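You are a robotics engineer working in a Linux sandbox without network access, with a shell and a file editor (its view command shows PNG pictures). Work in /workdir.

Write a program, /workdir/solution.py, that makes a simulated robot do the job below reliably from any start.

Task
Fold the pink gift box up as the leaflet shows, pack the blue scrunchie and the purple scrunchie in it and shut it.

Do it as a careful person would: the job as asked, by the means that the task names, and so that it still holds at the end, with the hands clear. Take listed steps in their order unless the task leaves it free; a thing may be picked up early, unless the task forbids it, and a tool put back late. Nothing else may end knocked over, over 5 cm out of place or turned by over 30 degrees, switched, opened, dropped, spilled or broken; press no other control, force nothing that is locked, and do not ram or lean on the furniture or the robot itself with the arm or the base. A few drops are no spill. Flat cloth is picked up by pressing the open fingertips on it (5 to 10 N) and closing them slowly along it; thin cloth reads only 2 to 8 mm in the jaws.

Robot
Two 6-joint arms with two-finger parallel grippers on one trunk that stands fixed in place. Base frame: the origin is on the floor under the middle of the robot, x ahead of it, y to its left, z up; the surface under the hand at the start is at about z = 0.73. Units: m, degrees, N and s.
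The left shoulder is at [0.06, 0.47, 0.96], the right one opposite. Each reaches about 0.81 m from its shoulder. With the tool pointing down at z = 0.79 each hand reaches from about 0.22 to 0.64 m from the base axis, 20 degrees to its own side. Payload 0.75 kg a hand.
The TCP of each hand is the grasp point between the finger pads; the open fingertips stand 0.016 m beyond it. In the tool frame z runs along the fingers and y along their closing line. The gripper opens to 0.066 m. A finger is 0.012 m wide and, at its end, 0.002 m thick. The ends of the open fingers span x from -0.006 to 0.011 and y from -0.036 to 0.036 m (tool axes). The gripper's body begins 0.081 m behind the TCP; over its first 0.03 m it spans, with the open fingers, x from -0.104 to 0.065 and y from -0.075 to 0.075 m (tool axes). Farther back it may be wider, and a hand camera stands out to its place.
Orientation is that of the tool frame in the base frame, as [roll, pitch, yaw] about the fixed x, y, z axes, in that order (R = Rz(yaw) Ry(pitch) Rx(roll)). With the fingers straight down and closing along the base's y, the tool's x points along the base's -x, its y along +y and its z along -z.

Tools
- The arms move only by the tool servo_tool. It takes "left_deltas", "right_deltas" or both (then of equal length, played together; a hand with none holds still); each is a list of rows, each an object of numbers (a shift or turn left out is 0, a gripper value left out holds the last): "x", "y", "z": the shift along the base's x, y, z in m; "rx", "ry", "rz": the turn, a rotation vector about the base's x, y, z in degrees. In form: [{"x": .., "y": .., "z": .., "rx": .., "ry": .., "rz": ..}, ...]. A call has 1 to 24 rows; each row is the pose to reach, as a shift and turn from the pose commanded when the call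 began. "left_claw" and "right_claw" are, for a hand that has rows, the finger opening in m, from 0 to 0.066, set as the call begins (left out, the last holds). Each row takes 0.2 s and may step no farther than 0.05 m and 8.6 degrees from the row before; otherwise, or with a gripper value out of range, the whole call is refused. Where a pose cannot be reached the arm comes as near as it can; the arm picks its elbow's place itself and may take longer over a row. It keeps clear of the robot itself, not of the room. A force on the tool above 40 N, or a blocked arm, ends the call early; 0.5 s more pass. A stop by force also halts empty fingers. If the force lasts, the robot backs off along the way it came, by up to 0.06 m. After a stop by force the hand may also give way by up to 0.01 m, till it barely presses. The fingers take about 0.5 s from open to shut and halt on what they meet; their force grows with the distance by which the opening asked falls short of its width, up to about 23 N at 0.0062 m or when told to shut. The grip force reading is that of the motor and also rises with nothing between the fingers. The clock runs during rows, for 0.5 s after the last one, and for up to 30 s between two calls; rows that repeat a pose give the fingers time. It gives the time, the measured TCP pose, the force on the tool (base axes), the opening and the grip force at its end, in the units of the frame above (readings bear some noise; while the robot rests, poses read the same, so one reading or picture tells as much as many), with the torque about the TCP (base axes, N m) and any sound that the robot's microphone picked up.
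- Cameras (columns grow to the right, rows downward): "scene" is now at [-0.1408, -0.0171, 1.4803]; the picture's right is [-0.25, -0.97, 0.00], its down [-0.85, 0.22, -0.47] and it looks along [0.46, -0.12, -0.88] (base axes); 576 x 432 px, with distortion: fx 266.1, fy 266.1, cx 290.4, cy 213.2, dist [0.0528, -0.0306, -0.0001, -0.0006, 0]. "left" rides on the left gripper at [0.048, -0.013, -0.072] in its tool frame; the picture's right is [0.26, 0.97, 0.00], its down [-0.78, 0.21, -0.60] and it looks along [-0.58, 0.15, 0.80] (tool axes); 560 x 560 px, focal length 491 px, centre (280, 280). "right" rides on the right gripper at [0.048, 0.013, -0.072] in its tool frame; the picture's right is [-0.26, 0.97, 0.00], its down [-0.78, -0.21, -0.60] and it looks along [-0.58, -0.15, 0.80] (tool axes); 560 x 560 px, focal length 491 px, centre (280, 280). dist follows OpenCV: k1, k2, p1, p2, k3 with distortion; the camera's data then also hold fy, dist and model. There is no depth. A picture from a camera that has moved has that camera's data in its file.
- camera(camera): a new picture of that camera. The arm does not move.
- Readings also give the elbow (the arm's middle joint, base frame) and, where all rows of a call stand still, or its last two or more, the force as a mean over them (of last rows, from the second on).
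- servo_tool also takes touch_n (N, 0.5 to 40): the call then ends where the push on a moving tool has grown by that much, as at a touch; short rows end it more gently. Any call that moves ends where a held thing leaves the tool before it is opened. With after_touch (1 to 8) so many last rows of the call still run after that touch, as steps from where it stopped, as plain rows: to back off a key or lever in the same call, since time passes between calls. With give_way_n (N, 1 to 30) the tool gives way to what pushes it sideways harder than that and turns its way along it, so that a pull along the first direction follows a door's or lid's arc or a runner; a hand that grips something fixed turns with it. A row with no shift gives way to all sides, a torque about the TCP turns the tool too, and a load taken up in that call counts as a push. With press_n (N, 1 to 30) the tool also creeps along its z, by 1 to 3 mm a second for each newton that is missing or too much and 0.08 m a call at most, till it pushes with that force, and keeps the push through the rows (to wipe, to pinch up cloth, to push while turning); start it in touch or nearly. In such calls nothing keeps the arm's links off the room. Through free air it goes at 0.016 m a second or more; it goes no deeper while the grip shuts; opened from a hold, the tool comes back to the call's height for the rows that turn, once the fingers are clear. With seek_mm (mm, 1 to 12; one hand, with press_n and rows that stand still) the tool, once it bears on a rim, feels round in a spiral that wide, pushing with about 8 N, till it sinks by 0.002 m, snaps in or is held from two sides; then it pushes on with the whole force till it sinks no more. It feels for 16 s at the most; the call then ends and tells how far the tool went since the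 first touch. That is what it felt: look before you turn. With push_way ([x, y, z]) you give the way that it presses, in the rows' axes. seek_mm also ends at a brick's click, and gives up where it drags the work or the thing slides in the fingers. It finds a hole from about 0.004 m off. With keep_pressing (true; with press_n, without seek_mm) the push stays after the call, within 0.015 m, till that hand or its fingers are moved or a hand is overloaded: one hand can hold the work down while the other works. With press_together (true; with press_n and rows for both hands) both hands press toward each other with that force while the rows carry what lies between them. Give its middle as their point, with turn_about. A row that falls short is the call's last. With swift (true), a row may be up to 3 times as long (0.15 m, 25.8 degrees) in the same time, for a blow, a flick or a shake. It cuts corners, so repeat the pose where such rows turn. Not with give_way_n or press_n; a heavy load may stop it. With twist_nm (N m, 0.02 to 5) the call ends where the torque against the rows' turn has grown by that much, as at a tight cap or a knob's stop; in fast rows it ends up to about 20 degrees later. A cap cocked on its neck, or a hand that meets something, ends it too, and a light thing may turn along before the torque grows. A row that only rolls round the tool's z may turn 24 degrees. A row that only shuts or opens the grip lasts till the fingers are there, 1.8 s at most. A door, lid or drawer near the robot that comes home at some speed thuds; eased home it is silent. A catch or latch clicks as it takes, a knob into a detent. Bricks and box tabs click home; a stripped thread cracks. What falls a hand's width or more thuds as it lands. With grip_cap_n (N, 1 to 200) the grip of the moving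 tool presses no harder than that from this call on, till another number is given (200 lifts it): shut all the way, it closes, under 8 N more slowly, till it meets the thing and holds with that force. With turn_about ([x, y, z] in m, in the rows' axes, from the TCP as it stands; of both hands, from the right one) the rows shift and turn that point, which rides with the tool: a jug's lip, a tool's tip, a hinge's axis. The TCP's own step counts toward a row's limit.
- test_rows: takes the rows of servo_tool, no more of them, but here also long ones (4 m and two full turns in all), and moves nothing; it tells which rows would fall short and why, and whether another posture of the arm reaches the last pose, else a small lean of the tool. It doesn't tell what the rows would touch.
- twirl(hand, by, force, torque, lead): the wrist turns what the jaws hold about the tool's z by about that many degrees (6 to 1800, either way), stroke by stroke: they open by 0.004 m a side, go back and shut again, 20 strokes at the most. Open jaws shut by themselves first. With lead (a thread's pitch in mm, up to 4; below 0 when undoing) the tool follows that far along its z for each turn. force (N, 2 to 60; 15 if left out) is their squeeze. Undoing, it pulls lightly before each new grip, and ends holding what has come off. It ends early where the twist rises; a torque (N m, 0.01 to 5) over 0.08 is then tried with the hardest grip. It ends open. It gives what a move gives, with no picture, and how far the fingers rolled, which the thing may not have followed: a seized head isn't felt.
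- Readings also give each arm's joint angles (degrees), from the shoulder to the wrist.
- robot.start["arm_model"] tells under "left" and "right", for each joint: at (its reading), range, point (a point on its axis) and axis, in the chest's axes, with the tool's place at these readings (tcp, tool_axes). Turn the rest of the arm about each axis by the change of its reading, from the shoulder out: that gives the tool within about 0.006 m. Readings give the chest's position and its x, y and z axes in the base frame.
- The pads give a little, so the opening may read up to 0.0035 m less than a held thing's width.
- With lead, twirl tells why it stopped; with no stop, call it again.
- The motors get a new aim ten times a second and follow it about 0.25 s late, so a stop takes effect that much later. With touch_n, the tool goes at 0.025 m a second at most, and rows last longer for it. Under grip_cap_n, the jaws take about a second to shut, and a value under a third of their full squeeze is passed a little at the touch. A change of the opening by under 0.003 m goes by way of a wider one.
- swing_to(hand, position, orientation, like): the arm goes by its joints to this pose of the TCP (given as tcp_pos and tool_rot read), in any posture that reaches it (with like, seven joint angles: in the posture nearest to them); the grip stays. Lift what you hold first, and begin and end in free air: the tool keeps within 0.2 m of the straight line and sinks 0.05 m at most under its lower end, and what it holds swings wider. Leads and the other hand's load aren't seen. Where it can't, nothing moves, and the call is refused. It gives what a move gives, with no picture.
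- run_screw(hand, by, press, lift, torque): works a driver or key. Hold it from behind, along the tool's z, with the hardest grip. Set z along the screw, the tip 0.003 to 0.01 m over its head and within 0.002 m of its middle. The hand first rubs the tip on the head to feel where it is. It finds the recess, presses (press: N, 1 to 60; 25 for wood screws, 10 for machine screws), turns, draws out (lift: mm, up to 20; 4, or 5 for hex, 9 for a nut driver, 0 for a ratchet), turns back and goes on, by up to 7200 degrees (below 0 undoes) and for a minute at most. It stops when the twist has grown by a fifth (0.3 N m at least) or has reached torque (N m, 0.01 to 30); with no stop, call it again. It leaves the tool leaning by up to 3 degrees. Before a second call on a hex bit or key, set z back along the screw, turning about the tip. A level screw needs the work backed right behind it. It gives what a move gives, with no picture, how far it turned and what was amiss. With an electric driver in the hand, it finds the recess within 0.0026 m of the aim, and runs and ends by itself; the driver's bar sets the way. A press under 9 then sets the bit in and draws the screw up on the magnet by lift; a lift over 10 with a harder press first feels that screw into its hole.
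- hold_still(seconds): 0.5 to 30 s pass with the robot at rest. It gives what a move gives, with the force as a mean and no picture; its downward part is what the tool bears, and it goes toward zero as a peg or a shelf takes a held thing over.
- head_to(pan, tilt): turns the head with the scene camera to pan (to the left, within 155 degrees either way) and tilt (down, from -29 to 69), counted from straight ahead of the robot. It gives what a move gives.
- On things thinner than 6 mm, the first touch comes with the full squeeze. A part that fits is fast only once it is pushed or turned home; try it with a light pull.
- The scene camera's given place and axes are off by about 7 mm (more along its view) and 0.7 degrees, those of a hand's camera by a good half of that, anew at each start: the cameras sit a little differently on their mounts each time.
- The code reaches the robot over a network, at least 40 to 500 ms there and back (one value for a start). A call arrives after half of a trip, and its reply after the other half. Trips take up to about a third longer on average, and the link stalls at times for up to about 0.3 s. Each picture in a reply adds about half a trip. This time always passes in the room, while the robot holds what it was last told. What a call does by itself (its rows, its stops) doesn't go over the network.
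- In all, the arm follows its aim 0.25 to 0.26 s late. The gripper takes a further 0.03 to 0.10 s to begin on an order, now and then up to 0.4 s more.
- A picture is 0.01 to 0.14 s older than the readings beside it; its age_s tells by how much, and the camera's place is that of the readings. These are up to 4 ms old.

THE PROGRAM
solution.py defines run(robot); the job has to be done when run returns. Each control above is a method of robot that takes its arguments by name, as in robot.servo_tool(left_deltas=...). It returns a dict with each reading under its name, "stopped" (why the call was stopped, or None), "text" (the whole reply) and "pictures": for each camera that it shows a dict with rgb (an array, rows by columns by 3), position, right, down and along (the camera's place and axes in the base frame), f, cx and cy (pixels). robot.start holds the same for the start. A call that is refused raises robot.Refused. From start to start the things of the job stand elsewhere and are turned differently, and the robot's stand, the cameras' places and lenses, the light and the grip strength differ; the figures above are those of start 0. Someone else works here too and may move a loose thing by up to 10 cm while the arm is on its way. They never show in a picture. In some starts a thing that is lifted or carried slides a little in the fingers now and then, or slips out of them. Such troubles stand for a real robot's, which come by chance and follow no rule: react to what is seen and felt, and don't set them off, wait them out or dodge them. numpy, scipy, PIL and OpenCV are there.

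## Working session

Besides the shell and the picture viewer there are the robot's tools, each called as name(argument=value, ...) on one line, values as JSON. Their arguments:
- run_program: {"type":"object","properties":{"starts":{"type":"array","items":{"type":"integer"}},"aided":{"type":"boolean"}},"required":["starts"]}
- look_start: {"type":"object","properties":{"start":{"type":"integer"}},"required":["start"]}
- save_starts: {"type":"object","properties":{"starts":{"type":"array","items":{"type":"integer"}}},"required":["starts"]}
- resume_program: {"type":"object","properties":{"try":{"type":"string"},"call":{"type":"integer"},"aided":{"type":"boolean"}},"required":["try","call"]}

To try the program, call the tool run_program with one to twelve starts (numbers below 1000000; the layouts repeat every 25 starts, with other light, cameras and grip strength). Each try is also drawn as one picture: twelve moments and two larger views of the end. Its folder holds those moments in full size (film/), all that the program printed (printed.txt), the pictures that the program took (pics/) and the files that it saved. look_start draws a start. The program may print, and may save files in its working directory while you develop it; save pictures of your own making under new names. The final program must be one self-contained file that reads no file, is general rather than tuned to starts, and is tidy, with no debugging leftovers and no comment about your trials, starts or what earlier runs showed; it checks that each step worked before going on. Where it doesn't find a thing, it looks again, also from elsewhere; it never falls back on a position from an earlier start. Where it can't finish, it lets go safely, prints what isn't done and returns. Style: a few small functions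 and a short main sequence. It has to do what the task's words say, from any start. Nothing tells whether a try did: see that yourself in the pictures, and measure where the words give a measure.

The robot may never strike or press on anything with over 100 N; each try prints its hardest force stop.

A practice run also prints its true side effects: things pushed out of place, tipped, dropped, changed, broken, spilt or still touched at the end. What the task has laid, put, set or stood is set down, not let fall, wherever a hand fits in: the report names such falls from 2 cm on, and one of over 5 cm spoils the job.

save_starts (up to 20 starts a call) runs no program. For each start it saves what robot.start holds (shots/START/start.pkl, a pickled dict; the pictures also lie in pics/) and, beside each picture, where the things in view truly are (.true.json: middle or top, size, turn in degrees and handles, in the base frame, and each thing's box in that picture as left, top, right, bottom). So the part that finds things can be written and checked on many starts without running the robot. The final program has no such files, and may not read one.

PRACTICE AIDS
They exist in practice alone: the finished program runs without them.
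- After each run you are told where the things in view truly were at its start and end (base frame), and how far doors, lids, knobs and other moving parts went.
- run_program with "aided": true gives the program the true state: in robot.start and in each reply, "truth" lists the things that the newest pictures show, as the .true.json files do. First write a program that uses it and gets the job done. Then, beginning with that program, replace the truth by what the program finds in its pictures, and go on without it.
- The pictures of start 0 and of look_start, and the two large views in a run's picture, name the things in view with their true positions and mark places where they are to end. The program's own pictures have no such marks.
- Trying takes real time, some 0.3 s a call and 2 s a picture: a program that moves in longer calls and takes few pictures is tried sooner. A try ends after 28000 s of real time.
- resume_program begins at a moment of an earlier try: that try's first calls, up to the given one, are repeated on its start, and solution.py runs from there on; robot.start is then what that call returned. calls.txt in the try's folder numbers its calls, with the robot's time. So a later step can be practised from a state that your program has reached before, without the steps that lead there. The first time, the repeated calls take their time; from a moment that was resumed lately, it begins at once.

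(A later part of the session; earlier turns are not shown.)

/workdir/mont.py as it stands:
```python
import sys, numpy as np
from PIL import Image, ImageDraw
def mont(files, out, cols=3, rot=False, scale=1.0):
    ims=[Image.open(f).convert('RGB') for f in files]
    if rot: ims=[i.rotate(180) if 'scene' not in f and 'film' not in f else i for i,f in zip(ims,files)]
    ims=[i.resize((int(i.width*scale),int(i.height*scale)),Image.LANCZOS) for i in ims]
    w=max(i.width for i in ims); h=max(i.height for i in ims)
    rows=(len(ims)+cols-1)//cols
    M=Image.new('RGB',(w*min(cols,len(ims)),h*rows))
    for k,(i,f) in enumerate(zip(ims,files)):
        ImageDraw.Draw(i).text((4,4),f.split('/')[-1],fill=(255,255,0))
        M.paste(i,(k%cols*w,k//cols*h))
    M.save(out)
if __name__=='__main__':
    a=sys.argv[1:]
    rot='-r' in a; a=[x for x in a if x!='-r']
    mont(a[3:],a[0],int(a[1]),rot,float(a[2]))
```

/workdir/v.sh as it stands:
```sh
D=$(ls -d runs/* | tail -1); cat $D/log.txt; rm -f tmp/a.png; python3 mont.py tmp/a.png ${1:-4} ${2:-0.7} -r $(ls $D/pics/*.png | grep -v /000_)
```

```bash
cd /workdir; sh v.sh 4 0.6 | sed 's/, 0.73[12]\]/]/'
```

```text
5 hold l lag[ 0.4 -0.4 -0.2] F[ 1.  0. 17.] box [0.405, -0.043] 16.0 t0 
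  level [-0.5  0.2]
 shut 0.1/w55.7/g7/F16/[-9.2 -1.3  2.7]
 ease 3.2/w55.4/g9/F21/[-9.  -1.   2.7]
 crimp 14 19.2/w54.5/g10/F21/[-9.1 -0.2  3.6]
 crimp 26 33.3/w53.4/g9/F21/[-9.2  0.6  4.7]
 crimp 38 46.4/w52.0/g8/F22/[-9.8  1.7  6. ]
20 crimped box [0.406, -0.043] 16.0 t0 Ls=18
22  sweep 149 r lag[-3.5  3.4  3. ] F[-17.  -8.  10.] box [0.406, -0.043] 16.0 t0 Ls=137 Lfe=-4 Lbe=-4
23  rest box [0.406, -0.043] 16.0 t0 Ls=70
29 carried r lag[-0.6 -0.4 -0.7] F[-5. -9.  4.] box [0.377, -0.04] 0.0 t0 Ls=89
32  box [0.377, -0.04] 0.0 t0 Ls=70
37 hold l lag[ 1.1 -0.1 -0.2] F[ 8. -4. 17.] box [0.378, -0.04] 0.0 t0 Ls=70
  level [0.9 0.8]
 shut 1.9/w60.2/g6/F2/[-9.1 -0.7  3.2]
 ease 4.7/w55.4/g7/F4/[-6.8 -2.9  2.9]
 crimp 14 19.0/w49.7/g6/F2/[-4.1 -5.9  3.5]
 crimp 26 29.2/w45.8/g7/F2/[-3.3 -9.1  4.2]
 crimp 38 41.6/w43.7/g8/F3/[-3.  -9.3  5.7]
52 crimped box [0.37, -0.041] -3.0 t0 Ls=70 Rs=16
54  sweep 149 r lag[6.4 0.8 9.7] F[11.  7.  1.] box [0.37, -0.041] -3.0 t0 Ls=70 Rs=121
55  rest box [0.37, -0.041] -3.0 t0 Ls=70 Rs=61
60 grab w2.1 l lag[-1.4 -1.2  1.4] F[12. -9.  1.] box [0.375, -0.048] 0.0 t0 Ls=70 Rs=87
62  ear box [0.374, -0.047] -1.0 t0 Ls=69 Rs=87 Rfe=157
66  box [0.374, -0.048] -1.0 t0 Ls=69 Rs=61 Rfe=79
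69 grab w2.0 l lag[-0.9  0.9 -1.3] F[-4.  6.  3.] box [0.374, -0.047] 0.0 t0 Ls=90 Rs=61 Rfe=79
71  ear box [0.376, -0.045] 0.0 t0 Ls=90 Rs=60 Lfe=165 Rfe=79
75  box [0.375, -0.047] 0.0 t0 Ls=70 Rs=60 Lfe=84 Rfe=79
79 grab w2.0 r lag[1.4 1.  3.1] F[11.  5. -4.] box [0.375, -0.045] -1.0 t0 Ls=70 Rs=90 Lfe=83 Rfe=72
81  ear box [0.372, -0.045] 0.0 t0 Ls=70 Rs=90 Lfe=83 Rfe=72 Rbe=134
85  box [0.372, -0.045] 0.0 t0 Rs=61 Lfe=83 Rfe=72 Rbe=67
88 grab w2.0 r lag[ 1.2  1.  -0. ] F[-6. -5.  5.] box [0.372, -0.046] -1.0 t0 Ls=90 Rs=61 Lfe=82 Rfe=72 Rbe=66
90  ear box [0.374, -0.047] -1.0 t0 Ls=90 Rs=61 Lfe=82 Rfe=72 Lbe=137 Rbe=66
94  box [0.374, -0.046] -1.0 t0 Ls=71 Rs=61 Rfe=72 Lbe=68 Rbe=66
MARK 94
99 hold l lag[ 0.1 -1.7  0.1] F[ 1. -2. 17.] box [0.374, -0.046] -1.0 t0 Ls=70 Rs=61 Rfe=72 Lbe=68 Rbe=66
  level [-1.4  0.2]
 shut -0.0/w59.8/g6/F17/[-6.  -0.3  2.8]
 ease 1.6/w59.3/g8/F21/[-5.8 -0.2  3.1]
 crimp 14 10.1/w58.4/g8/F20/[-5.4  0.3  3.6]
 crimp 26 19.4/w57.1/g8/F22/[-5.4  0.9  4.6]
 crimp 38 33.8/w54.4/g8/F22/[-4.4  1.9  5.6]
114 crimped box [0.374, -0.046] -1.0 t0 Ls=70 Rs=61 Rfe=72 Lbe=68 Rbe=66 T=3 I=11
118 hold l lag[ 0.4 -1.  -0.2] F[ 7. -7. 13.] box [0.374, -0.046] -1.0 t0 Ls=70 Rs=61 Rfe=72 Lbe=68 Rbe=66 T=3 I=11
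120  curl 12 r lag[ 0.6 -0.7 -0.1] F[-3. -3. -5.] box [0.374, -0.046] -1.0 t0 Ls=70 Rs=61 Rfe=72 Lbe=68 Rbe=66 F=8 T=10 I=22
121  curl 30 r lag[ 2.1 -1.8 -0.4] F[-6. -7. -1.] box [0.374, -0.045] -1.0 t0 Ls=70 Rs=61 Rfe=72 Lbe=68 Rbe=66 F=35 T=14 I=28
122  curl 50 r lag[ 1.  -1.4 -0.1] F[-7. -9.  4.] box [0.374, -0.045] -1.0 t0 Ls=70 Rs=58 Rfe=84 Lbe=68 Rbe=66 F=81 T=7 I=16
123  rest box [0.374, -0.045] -1.0 t0 Ls=70 Rs=58 Rfe=79 Lbe=68 Rbe=66 F=38 T=4 I=14
126  over 25 r lag[ 0.9 -0.1 -0.9] F[-7. -6.  5.] box [0.374, -0.045] -1.0 t0 Ls=70 Rs=58 Rfe=79 Lbe=68 Rbe=66 F=63 T=5 I=14
127  over -5 r lag[ 1.1 -1.1  0.7] F[-7. -7.  5.] box [0.374, -0.045] -1.0 t0 Ls=69 Rs=58 Rfe=92 Lbe=68 Rbe=66 F=90 T=5 I=14
128  over -24 r lag[ 1.2 -1.7  1.3] F[-8. -8.  8.] box [0.374, -0.045] -1.0 t0 Ls=66 Rs=57 Rfe=124 Lbe=68 Rbe=66 F=105 T=10 I=17
130  down 36 w36.3 g0 False r lag[1.4 2.4 7.4] F[ -8. -10.  11.] box [0.374, -0.045] -1.0 t0 Ls=60 Rs=55 Rfe=144 Lbe=68 Rbe=66 F=112 T=26 I=24
131  down 32 w32.6 g2 False r lag[ 1.8  9.3 12.2] F[-7. -4. 12.] box [0.374, -0.045] -1.0 t0 Ls=52 Rs=52 Rfe=156 Lbe=68 Rbe=66 F=118 T=54 I=24
132  down 24 w25.5 g4 False r lag[ 2.  15.9 17.1] F[-5. -0. 13.] box [0.374, -0.045] -1.0 t0 Ls=50 Rs=49 Rfe=162 Lbe=68 Rbe=66 F=119 T=68 I=21
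133  down 16 w18.3 g5 False r lag[ 2.3 17.4 17.9] F[-4.  0. 12.] box [0.374, -0.045] -1.0 t0 Ls=52 Rs=49 Rfe=170 Lbe=68 Rbe=66 F=114 T=100 I=16
134  down 10 w13.4 g14 False r lag[ 2.3 15.7 21.3] F[ 6. 13. 12.] box [0.374, -0.045] -1.0 t0 Ls=52 Rs=48 Rfe=168 Lbe=68 Rbe=66 F=107 T=116 I=10
135  down 5 w10.5 g23 False r lag[ 2.5 12.5 22.4] F[ 4. 10. 11.] box [0.374, -0.045] -1.0 t0 Ls=52 Rs=44 Rfe=164 Lbe=68 Rbe=66 F=100 T=132 I=2
137  let go box [0.374, -0.045] -1.0 t0 Ls=53 Rs=45 Rfe=155 Lbe=68 Rbe=66 F=88 T=105 I=17
140  box [0.374, -0.045] -1.0 t0 Ls=54 Rs=47 Lfe=98 Rfe=100 Lbe=68 Rbe=66 F=65 T=66 I=14
```

```bash
cd /workdir; ls; cat kin.py mot.py
```

```text
an1.py
an2.py
an3.py
an4.py
an5.py
b.sh
ba.py
ba2.py
body.py
dev.py
e.py
e_main.py
flat.py
kin.py
lib0.py
mock.py
mont.py
mot.py
ops.py
pics
rect0.py
runs
shots
solution.py
start0
tips.py
tmp
v.sh
import numpy as np
from scipy.spatial.transform import Rotation as Rot
SH = {'left': np.array([0.06, 0.47, 0.96]), 'right': np.array([0.06, -0.47, 0.96])}
L1, L2, L3, OFF = 0.30594, 0.300, 0.1997, np.arctan2(0.06, 0.3)
def Rx(a): c, s = np.cos(a), np.sin(a); return np.array([[1, 0, 0], [0, c, -s], [0, s, c]])
def Ry(a): c, s = np.cos(a), np.sin(a); return np.array([[c, 0, s], [0, 1, 0], [-s, 0, c]])
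def Rz(a): c, s = np.cos(a), np.sin(a); return np.array([[c, -s, 0], [s, c, 0], [0, 0, 1]])
TOOL = Ry(np.pi / 2)
MIR = {'left': np.array([-1, 1, 1, -1, 1, -1]), 'right': np.ones(6)}
def joints(r, h):
    return np.radians(np.array(r[h + '_joint angles'])[[0, 1, 3, 4, 5, 6]]) * MIR[h]
def fk(h, q, full=False):
    R1 = Rz(q[0]); R2 = R1 @ Ry(q[1]); e = SH[h] + R2 @ np.array([0.06, 0, 0.3])
    R3 = R2 @ Ry(q[2] - np.pi / 2); w = e + R3[:, 0] * L2
    R4 = R3 @ Rx(q[3]); R5 = R4 @ Ry(q[4]); R6 = R5 @ Rx(q[5]); p = w + R5[:, 0] * L3
    if not full: return p, R6 @ TOOL
    ax = [R1[:, 2], R2[:, 1], R3[:, 1], R3[:, 0], R5[:, 1], R5[:, 0]]; pt = [SH[h], SH[h], e, w, w, w]
    J = np.array([np.r_[np.cross(a, p - o), a] for a, o in zip(ax, pt)]).T
    return p, R6 @ TOOL, J, e, w
def ik(h, p, R, near=None):
    R6 = R @ TOOL.T; w = p - R6[:, 0] * L3 - SH[h]
    q0 = np.arctan2(w[1], w[0]); rr = np.hypot(w[0], w[1]); d = np.linalg.norm(w)
    if d > L1 + L2 - 1e-4: return None
    a = np.arccos((L1 ** 2 + d * d - L2 ** 2) / (2 * L1 * d)); b = np.arccos((L1 ** 2 + L2 ** 2 - d * d) / (2 * L1 * L2))
    q1 = np.arctan2(rr, w[2]) - a - OFF; q2 = np.pi - b + OFF
    M = (Rz(q0) @ Ry(q1 + q2 - np.pi / 2)).T @ R6
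    q4 = np.arccos(np.clip(M[0, 0], -1, 1)); q3 = np.arctan2(M[1, 0], -M[2, 0]); q5 = np.arctan2(M[0, 1], M[0, 2])
    q = np.array([q0, q1, q2, q3, q4, q5])
    if near is not None:
        wrap = lambda x: (x + np.pi) % (2 * np.pi) - np.pi
        alt = np.array([q0, q1, q2, wrap(q3 + np.pi), -q4, wrap(q5 + np.pi)])
        if np.abs(alt - near).sum() < np.abs(q - near).sum(): q = alt
    return q
def pose(r, h):
    return np.array(r[h + '_tcp_pos']), Rot.from_euler('xyz', r[h + '_tool_rot'], degrees=True).as_matrix()
def grav(h,q):
    p,R,J,e,w=fk(h,q,True); tau=np.zeros(6)
    ax=J[3:].T; pts=[SH[h],SH[h],e,w,w,w]
    for m,c,n in((0.8,(SH[h]+e)/2+(e-SH[h])*.15,2),(0.75,(e+w)/2,3),(0.9,w+(p-w)*.4,5)):
        for j in range(n): tau[j]+=np.cross(c-pts[j],[0,0,-9.81*m])@ax[j]
    return tau
TIP = 0.019
KP = np.array([180, 250, 400, 65, 105, 12.])
def rotvec(R): return Rot.from_matrix(R).as_rotvec()
def rotm(v): return Rot.from_rotvec(v).as_matrix()
def aim(az, tilt, roll=0.0):
    return Rz(np.radians(az)) @ Ry(np.radians(90 - tilt)) @ Rx(np.radians(roll)) @ TOOL

class Arm:
    def __init__(s, name, r):
        s.name = name; s.off = np.zeros(6)
        s.load = np.zeros(3); s.sent = None; s.stale = False; s.bias = np.zeros(3)
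        s.read(r); s.cmd = s.q.copy(); s.goal = s.q.copy(); s.side = np.zeros(6); s.claw = 0.066
    def read(s, r):
        q = joints(r, s.name); p, R = pose(r, s.name); p0, R0, J, _, _ = fk(s.name, q, True)
        W = np.array([1e4, 1e4, 1e4, 1500, 1500, 1500]); A = J * W[:, None]
        s.q = q + np.linalg.solve(A.T @ A + np.eye(6) * 1500 ** 2, A.T @ (W * np.r_[p - p0, rotvec(R @ R0.T)]))
        s.force = np.array(r[s.name + "_contact_force"]); s.moment = np.array(r[s.name + "_moment"]); s.width = r[s.name + '_width']
    def tip(s, q=None):
        p, R = fk(s.name, (s.q if q is None else q) + s.off)
        return p + R[:, 2] * TIP + s.bias, R
    def solve(s, p, R, near):
        q = ik(s.name, p - s.bias - R[:, 2] * TIP, R)
        if q is None: raise RuntimeError('out of reach %s %s' % (s.name, p * 1e3))
        return q - s.off
    def drive(s, q):
        s.goal = q; g = grav(s.name, q); _, R, J, _, _ = fk(s.name, q, True)
        q = q + J.T @ np.r_[s.load, np.cross(R[:, 2] * TIP, s.load)] / KP
        if s.sent is not None: s.side = np.clip(s.side + (q - s.sent) / np.radians(0.1), -1, 1)
        s.sent = q
        sag = [0, -0.2 - 0.155 * g[1], -0.08 * g[2], -2.4 * g[3], -0.12, 0]
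        band = [0.15, 0.43 + 0.09 * g[1], 0.42, 0.05, 0.18, 0.15]
        return q + np.radians(sag + band * s.side)

class Rig:
    def __init__(s, robot):
        s.robot = robot; s.r = robot.start; s.log = []; s.n = 0
        s.arms = {h: Arm(h, s.r) for h in SH}
    def calls(s): return s.n
    def take(s, r):
        s.r = r; s.n += 1
        if 'left_width' not in r: return r
        for a in s.arms.values(): a.read(r)
        s.log.append({h: (a.cmd.copy(), a.goal.copy(), a.q.copy(), np.r_[a.force, a.moment], a.side.copy()) for h, a in s.arms.items()})
        if r['stopped'] or 'out of reach' in r['text']:
            for a in s.arms.values(): a.goal = a.q.copy(); a.load = np.zeros(3); a.stale = True
        if r['stopped'] or 'out of reach' in r['text']: log('STOP', r['stopped'], [l for l in r['text'].split('\n') if 'reach' in l])
        return r
    def swing(s, h, q):
        a = s.arms[h]; a.sent = a.q; a.stale = False; a.cmd = a.drive(q); p, R = fk(h, a.cmd)
        like = np.insert(np.degrees(a.cmd * MIR[h]), 2, 0)
        return s.take(s.robot.swing_to(hand=h, position=p.tolist(), orientation=Rot.from_matrix(R).as_euler('xyz', degrees=True).tolist(), like=like.tolist()))
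    def play(s, paths, **kw):
        for h in paths:
            if s.arms[h].stale: s.swing(h, s.arms[h].q)
        arms = [s.arms[h] for h in paths]; cmds = [[a.cmd for a in arms]]
        for i in range(max(map(len, paths.values()))):
            new = [a.drive(p[min(i, len(p) - 1)]) for a, p in zip(arms, paths.values())]; old = cmds[-1]; n = 1
            for a, u, v in zip(arms, old, new):
                (p0, R0), (p1, R1) = fk(a.name, u), fk(a.name, v)
                n = max(n, int(np.linalg.norm(p1 - p0) / 0.04) + 1, int(np.linalg.norm(rotvec(R1 @ R0.T)) / np.radians(7.5)) + 1)
            cmds += [[u + (v - u) * t / n for u, v in zip(old, new)] for t in range(1, n + 1)]
        for k in range(1, len(cmds), 24):
            args = {}
            for i, a in enumerate(arms):
                p0, R0 = fk(a.name, a.cmd); rows = []
                for c in cmds[k:k + 24]:
                    a.cmd = c[i]; p, R = fk(a.name, a.cmd)
                    rows.append(dict(zip(('x', 'y', 'z', 'rx', 'ry', 'rz'), np.r_[p - p0, np.degrees(rotvec(R @ R0.T))].tolist())))
                args[a.name + '_deltas'] = rows; args[a.name + '_claw'] = a.claw
            if s.take(s.robot.servo_tool(**args, **kw))['stopped']: return False
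        return True
    def line(s, h, poses, step=0.025, turn=5.0):
        a = s.arms[h]; p0, R0 = a.tip(a.goal); q = a.goal; out = []
        for p, R in poses:
            p = np.array(p, float); R = R0 if R is None else R; v = rotvec(R @ R0.T)
            n = int(max(1, np.ceil(np.linalg.norm(p - p0) / step), np.ceil(np.degrees(np.linalg.norm(v)) / turn)))
            for t in np.arange(1, n + 1) / n:
                q = a.solve(p0 + (p - p0) * t, rotm(v * t) @ R0, q); out.append(q)
            p0, R0 = p, R
        return out
    def jline(s, h, q):
        a = s.arms[h]
        for n in range(1, 100):
            path = [a.goal + (q - a.goal) * t / n for t in range(n + 1)]; P = [fk(h, x) for x in path]
            if all(np.linalg.norm(u[0] - v[0]) < 0.028 and np.linalg.norm(rotvec(u[1] @ v[1].T)) < np.radians(5.5) for u, v in zip(P, P[1:])) and np.abs(q - a.goal).max() / n < np.radians(8): return path[1:]
    def move(s, h, *poses, step=0.025, claw=None, **kw):
        if claw is not None: s.arms[h].claw = claw
        return s.play({h: s.line(h, poses, step)}, **kw)
```

```bash
cd /workdir; cat dev.py ops.py e.py; cat b.sh v.sh
```

```text
import pickle, cv2
np.set_printoptions(precision=1, suppress=True, linewidth=200)
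def log(*a):
    with open('log.txt', 'a') as f: print(*a, file=f)
SHORT = {'left side':'Ls','right side':'Rs','left front ear':'Lfe','right front ear':'Rfe','left back ear':'Lbe','right back ear':'Rbe','front wall':'F','wall top':'T','inner wall':'I','back wall':'B','lid':'lid','lid flap':'flap','left lid wing':'Lw','right lid wing':'Rw'}
def tr(r):
    T = {t['name'][14:]: t for t in r.get('truth', []) if t['name'].startswith('pink')}
    b = T.get('')
    return (('box %s %s t%s ' % (b['centre'], b['yaw'], b['tilt'])) if b else '') + ' '.join('%s=%.0f' % (SHORT[k], T[k]['now']) for k in SHORT if k in T and abs(T[k]['now']) > 1.6)
class Box:
    def __init__(s, x, y, yaw): s.o = np.array([x, y, 0.73]); s.yaw = yaw; s.R = Rz(np.radians(yaw))
    def w(s, X, Y, Z): return s.o + s.R @ np.array([X, Y, Z]) / 1e3
    def b(s, p): return s.R.T @ (p - s.o) * 1e3
    def aim(s, az, tilt, roll=0): return aim(az + s.yaw, tilt, roll)
def st(G, B, tag='', hs=()):
    log(G.calls(), tag, *['%s lag%s F%s' % (h[0], B.b(a.tip()[0]) - B.b(a.tip(a.goal)[0]), (B.R.T @ a.force).round(0)) for h, a in G.arms.items() if h[0] in hs], tr(G.r))
def pic(G, *cams):
    for c in cams: G.take(G.robot.camera(camera=c))
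def setup0(robot):
    G = Rig(robot)
    G.arms['left'].off = np.radians([1.39, 0.35 - .04 * 6.5, -0.49 + .33, -3.15, 1.2, 0]); G.arms['right'].off = np.radians([0.65, -1.75 + .08 * 6.5, 1.22 + .066, 0, -2.73, 1.62])
    G.arms['left'].bias[2] = .0052; G.arms['right'].bias[2] = -.0027
    return G, Box(0.405, -0.042, 16.1)
def swing(G, h, p, R):
    a = G.arms[h]; G.swing(h, a.solve(p, R, a.q))
def hand(B, lx, ly, caz):
    """fingers lean toward (lx, ly) degrees; tool x (camera side) toward azimuth caz, box frame"""
    z = np.array([np.tan(np.radians(lx)), np.tan(np.radians(ly)), -1]); z /= np.linalg.norm(z)
    y = np.array([np.sin(np.radians(caz)), -np.cos(np.radians(caz)), 0]); y -= z * (y @ z); y /= np.linalg.norm(y)
    return B.R @ np.c_[np.cross(y, z), y, z]
def at(B, P, R, off=(0, 0, 0)): return B.w(*P) - R @ np.array(off) / 1e3, R
def touch(G, B, h, P, R, o, lag=1.2, z0=8, tag='touch'):
    a = G.arms[h]; G.move(h, at(B, (P[0], P[1], z0 + 4), R, o)); G.move(h, at(B, (P[0], P[1], z0), R, o), step=0.002)
    zs = [B.b(a.tip()[0] + a.tip()[1] @ np.array(o) / 1e3)[2]]; z = z0
    for k in range(14):
        z -= 1.5; G.move(h, at(B, (P[0], P[1], z), R, o)); zs.append(B.b(a.tip()[0] + a.tip()[1] @ np.array(o) / 1e3)[2]); log('  ', tag, z, round(zs[-1], 1), a.force)
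        if len(zs) > 2 and zs[-3] - zs[-1] < 3 - lag * 1.5: break
    return z, zs[-1]
def wp(G, B, h, o): a = G.arms[h]; return B.b(a.tip()[0] + a.tip()[1] @ np.array(o) / 1e3)
def rebox(G, B):
    T = {t['name']: t for t in G.r['truth']}; b = T['pink gift box']; yaw = b['yaw']
    if 'pink gift box left side' in T and 'pink gift box right side' in T:
        d = np.subtract(T['pink gift box right side']['pivot'], T['pink gift box left side']['pivot']); yaw = np.degrees(np.arctan2(d[1], d[0]))
    B.__init__(b['centre'][0], b['centre'][1], yaw)
def land(G, B, h, P, R, o, z=9, lag=1.3):
    a = G.arms[h]; a.load = np.zeros(3); G.move(h, at(B, (*P, z + 6), R, o)); G.move(h, at(B, (*P, z), R, o)); ref = wp(G, B, h, o)[2] - z
    while z > -12:
        z -= 1.5; G.move(h, at(B, (*P, z), R, o)); zm = wp(G, B, h, o)[2]
        if zm - z - min(ref, 0.5) > lag: break
    log('landed', zm, 'cmd', z, a.force); return zm
def push(G, h, fz):
    a = G.arms[h]; a.load = np.array([0, 0, -fz]); G.play({h: [a.goal] * 2})
def ang(G, name): return ([t['now'] for t in G.r['truth'] if t['name'] == 'pink gift box ' + name] + [np.nan])[0]
class Hinge:
    """o: point on the crease (mm, box frame); u: outward; v: the way the fingers lean"""
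    def __init__(s, B, o, u, v, lean):
        s.B = B; s.o = np.array([*o, 0.]); s.u = np.array([*u, 0.]); s.v = np.array([*v, 0.]); l = np.radians(lean)
        z = s.v * np.sin(l) - np.array([0, 0, np.cos(l)]); x = -s.v * np.cos(l) - np.array([0, 0, np.sin(l)]); y = np.cross(z, x)
        s.R0 = np.c_[x, y, z]; s.sy = np.sign(y @ s.u); s.ax = np.cross(s.u, [0, 0, 1]); s.cx = 7.5 if lean > 0 else 2.5 if lean == 0 else -2.5
    def R(s, phi): return s.B.R @ rotm(s.ax * np.radians(phi)) @ s.R0
    def fin(s, w): return np.array([s.cx, -s.sy * w / 2, 0])
    def pose(s, d, z, phi, w): return at(s.B, s.o + s.u * d + [0, 0, z], s.R(phi), s.fin(w))
    def where(s, G, h, w): p = wp(G, s.B, h, s.fin(w)) - s.o; return np.array([p @ s.u, p @ s.v, p[2]])
def park(G, h): swing(G, h, np.array([0.33, 0.36 if h == 'left' else -0.36, 0.93]), aim(-30 if h == 'left' else 30, 10))
def state(G, h, H, name):
    a = G.arms[h]; return '%.1f/w%.1f/g%.0f/F%.0f/%s' % (ang(G, name), a.width * 1e3, G.r[h + '_grip_force'], a.force[2], H.where(G, h, a.width * 1e3))
def both(G, moves, **kw):
    P = {h: G.line(h, m) for h, m in moves.items()}; n = max(map(len, P.values()))
    for h in P:
        Q = np.array([G.arms[h].goal] + P[h]); t = np.linspace(0, len(Q) - 1, n + 1)[1:]
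        P[h] = list(np.array([np.interp(t, np.arange(len(Q)), Q[:, j]) for j in range(6)]).T)
    return G.play(P, **kw)
sn = lambda t: np.sin(np.radians(t)); cs = lambda t: np.cos(np.radians(t))
def go(G, h, poses, load=None, claw=None, turn=4, step=0.02, **kw):
    a = G.arms[h]
    if load is not None: a.load = np.array([0, 0, -load])
    if claw is not None: a.claw = claw / 1e3
    return G.play({h: G.line(h, poses, step, turn)}, **kw)
def level(G, h, H, d, w):
    a = G.arms[h]; e = []
    for phi, dd, z, ww in ((2, d, 3, w), (-8, d + w + 4, 0, -w)):
        go(G, h, [H.pose(dd, z + 7, phi, ww)], 0, w, grip_cap_n=200); go(G, h, [H.pose(dd, z, phi, ww)] * 2, 6); e.append(H.where(G, h, ww)[2] - z)
        a.bias[2] -= e[-1] / 1e3; go(G, h, [H.pose(dd, z + 7, phi, ww)], 0)
    a.bias[2] += e[1] / 1e3; log('  level', np.array(e))
    return np.degrees((e[1] - 3) / w)
def crimp(G, B, h, H, L, name, tops=(14, 26, 38), cap=9, P=15, gap=5):
    a = G.arms[h]; w0 = min(66, L + 22); d = L + gap - w0; go(G, h, [H.pose(d, 70, 0, w0)], 0, w0); pl = level(G, h, H, d, w0)
    for dz in (-0.4, -1.2, 0.4):
        p0 = pl + np.degrees(dz / w0)
        go(G, h, [H.pose(d, 10, p0, w0)], 0, w0, grip_cap_n=200); go(G, h, [H.pose(d, 3, p0, w0)] * 2, 6)
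        go(G, h, [H.pose(d, 3, p0, w0 - gap - 1)] * 3, 9, w0 - 20, grip_cap_n=cap); log(' shut', state(G, h, H, name))
        go(G, h, [H.pose(d, 3, p0 + t, w0 - gap - 2) for t in np.arange(0.4, 3.3, 0.4)], P); log(' ease', state(G, h, H, name))
        for phi in tops:
            go(G, h, [H.pose(d, 3 + 0.06 * phi, phi, a.width * 1e3)], claw=w0 - 26 if phi > 20 else None, turn=3); log(' crimp', phi, state(G, h, H, name))
            ok = a.width > a.claw + 0.002
            if not ok: break
        go(G, h, [H.pose(d, 3 + 0.06 * phi, phi, w0 - 6), H.pose(d, 11, phi, w0), H.pose(d, 12, 3, w0)], 0, w0, grip_cap_n=200)
        if ok or phi > 20: break
    st(G, B, 'crimped')
def hold(G, B, h, P, R, force=15):
    o = (2.5, 0, 0); go(G, h, [at(B, (*P, 70), R, o), at(B, (*P, 9), R, o)], 0, 0); go(G, h, [at(B, (*P, 3), R, o)]); go(G, h, [at(B, (*P, 3), R, o)] * 2, force); st(G, B, 'hold', h[0])
def unhold(G, B, h, dz=0.07):
    a = G.arms[h]; p, R = a.tip(a.goal); go(G, h, [(p, R), (p + [0, 0, 0.008], R), (p + [0, 0, dz], R)], 0)
def sweep(G, B, h, H, L, name, end, w=60, th0=16):
    a = G.arms[h]
    def P(t, bite=0):
        if t <= 90: return H.pose(L * cs(t) + 1.5 * sn(t) - bite, max(3.5, 1.5 + L * sn(t) - 15), -4, -w)
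        r = L - 15 + (t - 90) * 0.05; return H.pose(r * cs(t) + 1.5 * sn(t), 1.5 + r * sn(t) - 1.5 * cs(t), -4, -w)
    p, R = P(th0, -8); go(G, h, [(p + [0, 0, 0.008], R), (p, R)], 0, w)
    go(G, h, [P(t, 3 if t < 50 else 0) for t in np.linspace(th0, end, 14)], step=0.01); st(G, B, ' sweep %d' % end, h[0])
    p, R = P(60, -10); go(G, h, [P(t) for t in np.linspace(end, 60, 8)] + [(p, R), (p + [0, 0, 0.045], R)]); st(G, B, ' rest')
def carry(G, B, h, H, x, y, yaw):
    go(G, h, [H.pose(5, 75, 0, 0), H.pose(5, 20, 0, 0)], 0, 50); go(G, h, [H.pose(0, 20, 0, 0)] * 4, 0, 0, grip_cap_n=200)
    P = []; b0 = np.array([*B.o[:2], B.yaw])
    for t in np.linspace(0, 1, 9): B.__init__(*(b0 * (1 - t) + np.array([x, y, yaw]) * t)); P.append(H.pose(0, 22, 0, 0))
    go(G, h, P + [H.pose(0, 20, 0, 0)]); st(G, B, 'carried', h[0]); go(G, h, [H.pose(5, 20, 0, 0)] * 3, 0, 50); go(G, h, [H.pose(5, 75, 0, 0)])
def grab(G, B, h, sx, Y, lean, z, d=5):
    H = Hinge(B, (sx * 86.5, Y), (sx, 0), (0, -np.sign(Y)), lean)
    go(G, h, [H.pose(d, 80, 0, 0), H.pose(d, z, 0, 0)], 0, 50); go(G, h, [H.pose(0, z, 0, 0)] * 4, 0, 0, grip_cap_n=200); st(G, B, 'grab w%.1f' % (G.arms[h].width * 1e3), h[0]); return H
def drop(G, h, H, z): go(G, h, [H.pose(5, z, 0, 0)] * 3, 0, 50); go(G, h, [H.pose(5, 80, 0, 0)])
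def ear(G, B, h, sx, sy, R, end):
    def P(e, z=32, s=34): return at(B, (sx * (86.5 - s * sn(e)), sy * (60.7 + s * cs(e)), z), R, (2.5, 0, 0))
    go(G, h, [P(-35, 75), P(-35)], 0, 0)
    go(G, h, [P(e) for e in np.linspace(-15, end, 12)]); st(G, B, ' ear')
    go(G, h, [P(e) for e in np.linspace(end, 50, 5)[1:]] + [P(50, 80)])
def chain(b1, b2, r):
    e = lambda t: np.array([cs(t), sn(t)]); return 48.8 * e(b1) + 7 * e(b1 + b2 / 2) + r * e(b1 + b2) + [0, 1.5]
def roll(G, B, h, X, lean):
    H = Hinge(B, (X, -64.1), (0, -1), (1, 0), lean); a = G.arms[h]; w = 60
    def P(b): u, z = chain(b, 2 * b, 46.8 - min(15, 0.8 * b)); return H.pose(u + 1.5 * sn(3 * b), max(3.5, z - 1.5 * cs(3 * b) - 4 * (b < 20)), -30, -w)
    go(G, h, [H.pose(112, 20, -30, -w), H.pose(110, 3.5, -30, -w)], 0, w)
    for bs in ((3, 6, 9, 12), (16, 20, 25, 30), (35, 40, 45, 50)): go(G, h, [P(b) for b in bs], step=0.01); st(G, B, ' curl %d' % bs[-1], h[0])
    go(G, h, [P(b) for b in (45, 40, 35, 30, 25, 20)] + [H.pose(100, 45, -30, -w)]); st(G, B, ' rest'); pic(G, h)
    w = 36; go(G, h, [H.pose(100, 52, -42, w)], 0, w)
    for pts in (((70, 52), (45, 58), (25, 62)), ((10, 64), (-5, 64)), ((-15, 64), (-24, 60))): go(G, h, [H.pose(u, z, -42, w) for u, z in pts], step=0.01); st(G, B, ' over %d' % pts[-1][0], h[0])
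    pic(G, h)
    for z, phi, w in ((30, -28, 36), (25, -14, 32), (22, -5, 24), (20, 0, 16), (18, 0, 10), (18, 0, 5)):
        go(G, h, [H.pose(2, z, phi, -w)] * 2, 0, w); st(G, B, ' down %d w%.1f g%.0f %s' % (w, a.width * 1e3, G.r[h + '_grip_force'], 'click' in G.r['text']), h[0])
    pic(G, h); go(G, h, [H.pose(2, 18, 0, -w)] * 2, 0, 40); st(G, B, ' let go'); go(G, h, [H.pose(2, 90, 0, -w)]); pic(G, h, 'scene'); st(G, B)
def sides(G, B):
    h = 'right'; RL = lambda: hand(B, 0, -38, 180)
    H = Hinge(B, (-86.5, -42), (-1, 0), (0, 1), 12); swing(G, h, *H.pose(0, 70, 0, 0)); swing(G, 'left', *at(B, (0, 80, 70), RL())); hold(G, B, 'left', (0, 55), RL())
    crimp(G, B, h, H, 49, 'left side'); sweep(G, B, h, H, 49, 'left side', 149); unhold(G, B, 'left'); park(G, 'left'); pic(G, 'scene'); rebox(G, B)
    carry(G, B, h, Hinge(B, (-86.5, -20), (-1, 0), (0, 1), 5), 0.38, -0.04, 0); pic(G, 'scene'); st(G, B); rebox(G, B)
    H = Hinge(B, (86.5, -42), (1, 0), (0, 1), 12); go(G, h, [H.pose(0, 75, 0, 0)]); swing(G, 'left', *at(B, (0, 80, 70), RL())); hold(G, B, 'left', (0, 55), RL())
    crimp(G, B, h, H, 49, 'right side'); sweep(G, B, h, H, 49, 'right side', 149); unhold(G, B, 'left', 0.08)
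def ears(G, B):
    for sy, w, k, Y, z, end in ((-1, 'right', 'left', 45, 15, 143), (1, 'left', 'right', -22, 24, 128)):
        for sx in (1, -1):
            R = hand(B, 10 * (sx > 0), -sy * 32, 180); swing(G, w, *at(B, (sx * 100, sy * 100, 85), R))
            if sx == 1 and sy == 1: swing(G, k, *Hinge(B, (sx * 86.5, Y), (sx, 0), (0, sy), 37).pose(5, 80, 0, 0))
            H = grab(G, B, k, sx, Y, 37, z); ear(G, B, w, sx, sy, R, end); drop(G, k, H, z); pic(G, 'scene'); st(G, B); rebox(G, B)
def front(G, B):
    h = 'right'; RL = hand(B, 0, -38, 180); H = Hinge(B, (0, -112.9), (0, -1), (1, 0), 4)
    swing(G, h, *H.pose(0, 90, 0, 0)); swing(G, 'left', *at(B, (0, 100, 80), RL)); hold(G, B, 'left', (0, 90), RL)
    crimp(G, B, h, H, 53.8, 'inner wall', gap=4); unhold(G, B, 'left', 0.02); hold(G, B, 'left', (0, 45), RL); roll(G, B, h, 0, -8); unhold(G, B, 'left')
def run(robot):
    G, B = setup0(robot); sides(G, B); ears(G, B); log('MARK', G.calls()); front(G, B)
cat kin.py mot.py dev.py ops.py e.py > solution.py; python3 mock.py
D=$(ls -d runs/* | tail -1); cat $D/log.txt; rm -f tmp/a.png; python3 mont.py tmp/a.png ${1:-4} ${2:-0.7} -r $(ls $D/pics/*.png | grep -v /000_)
```

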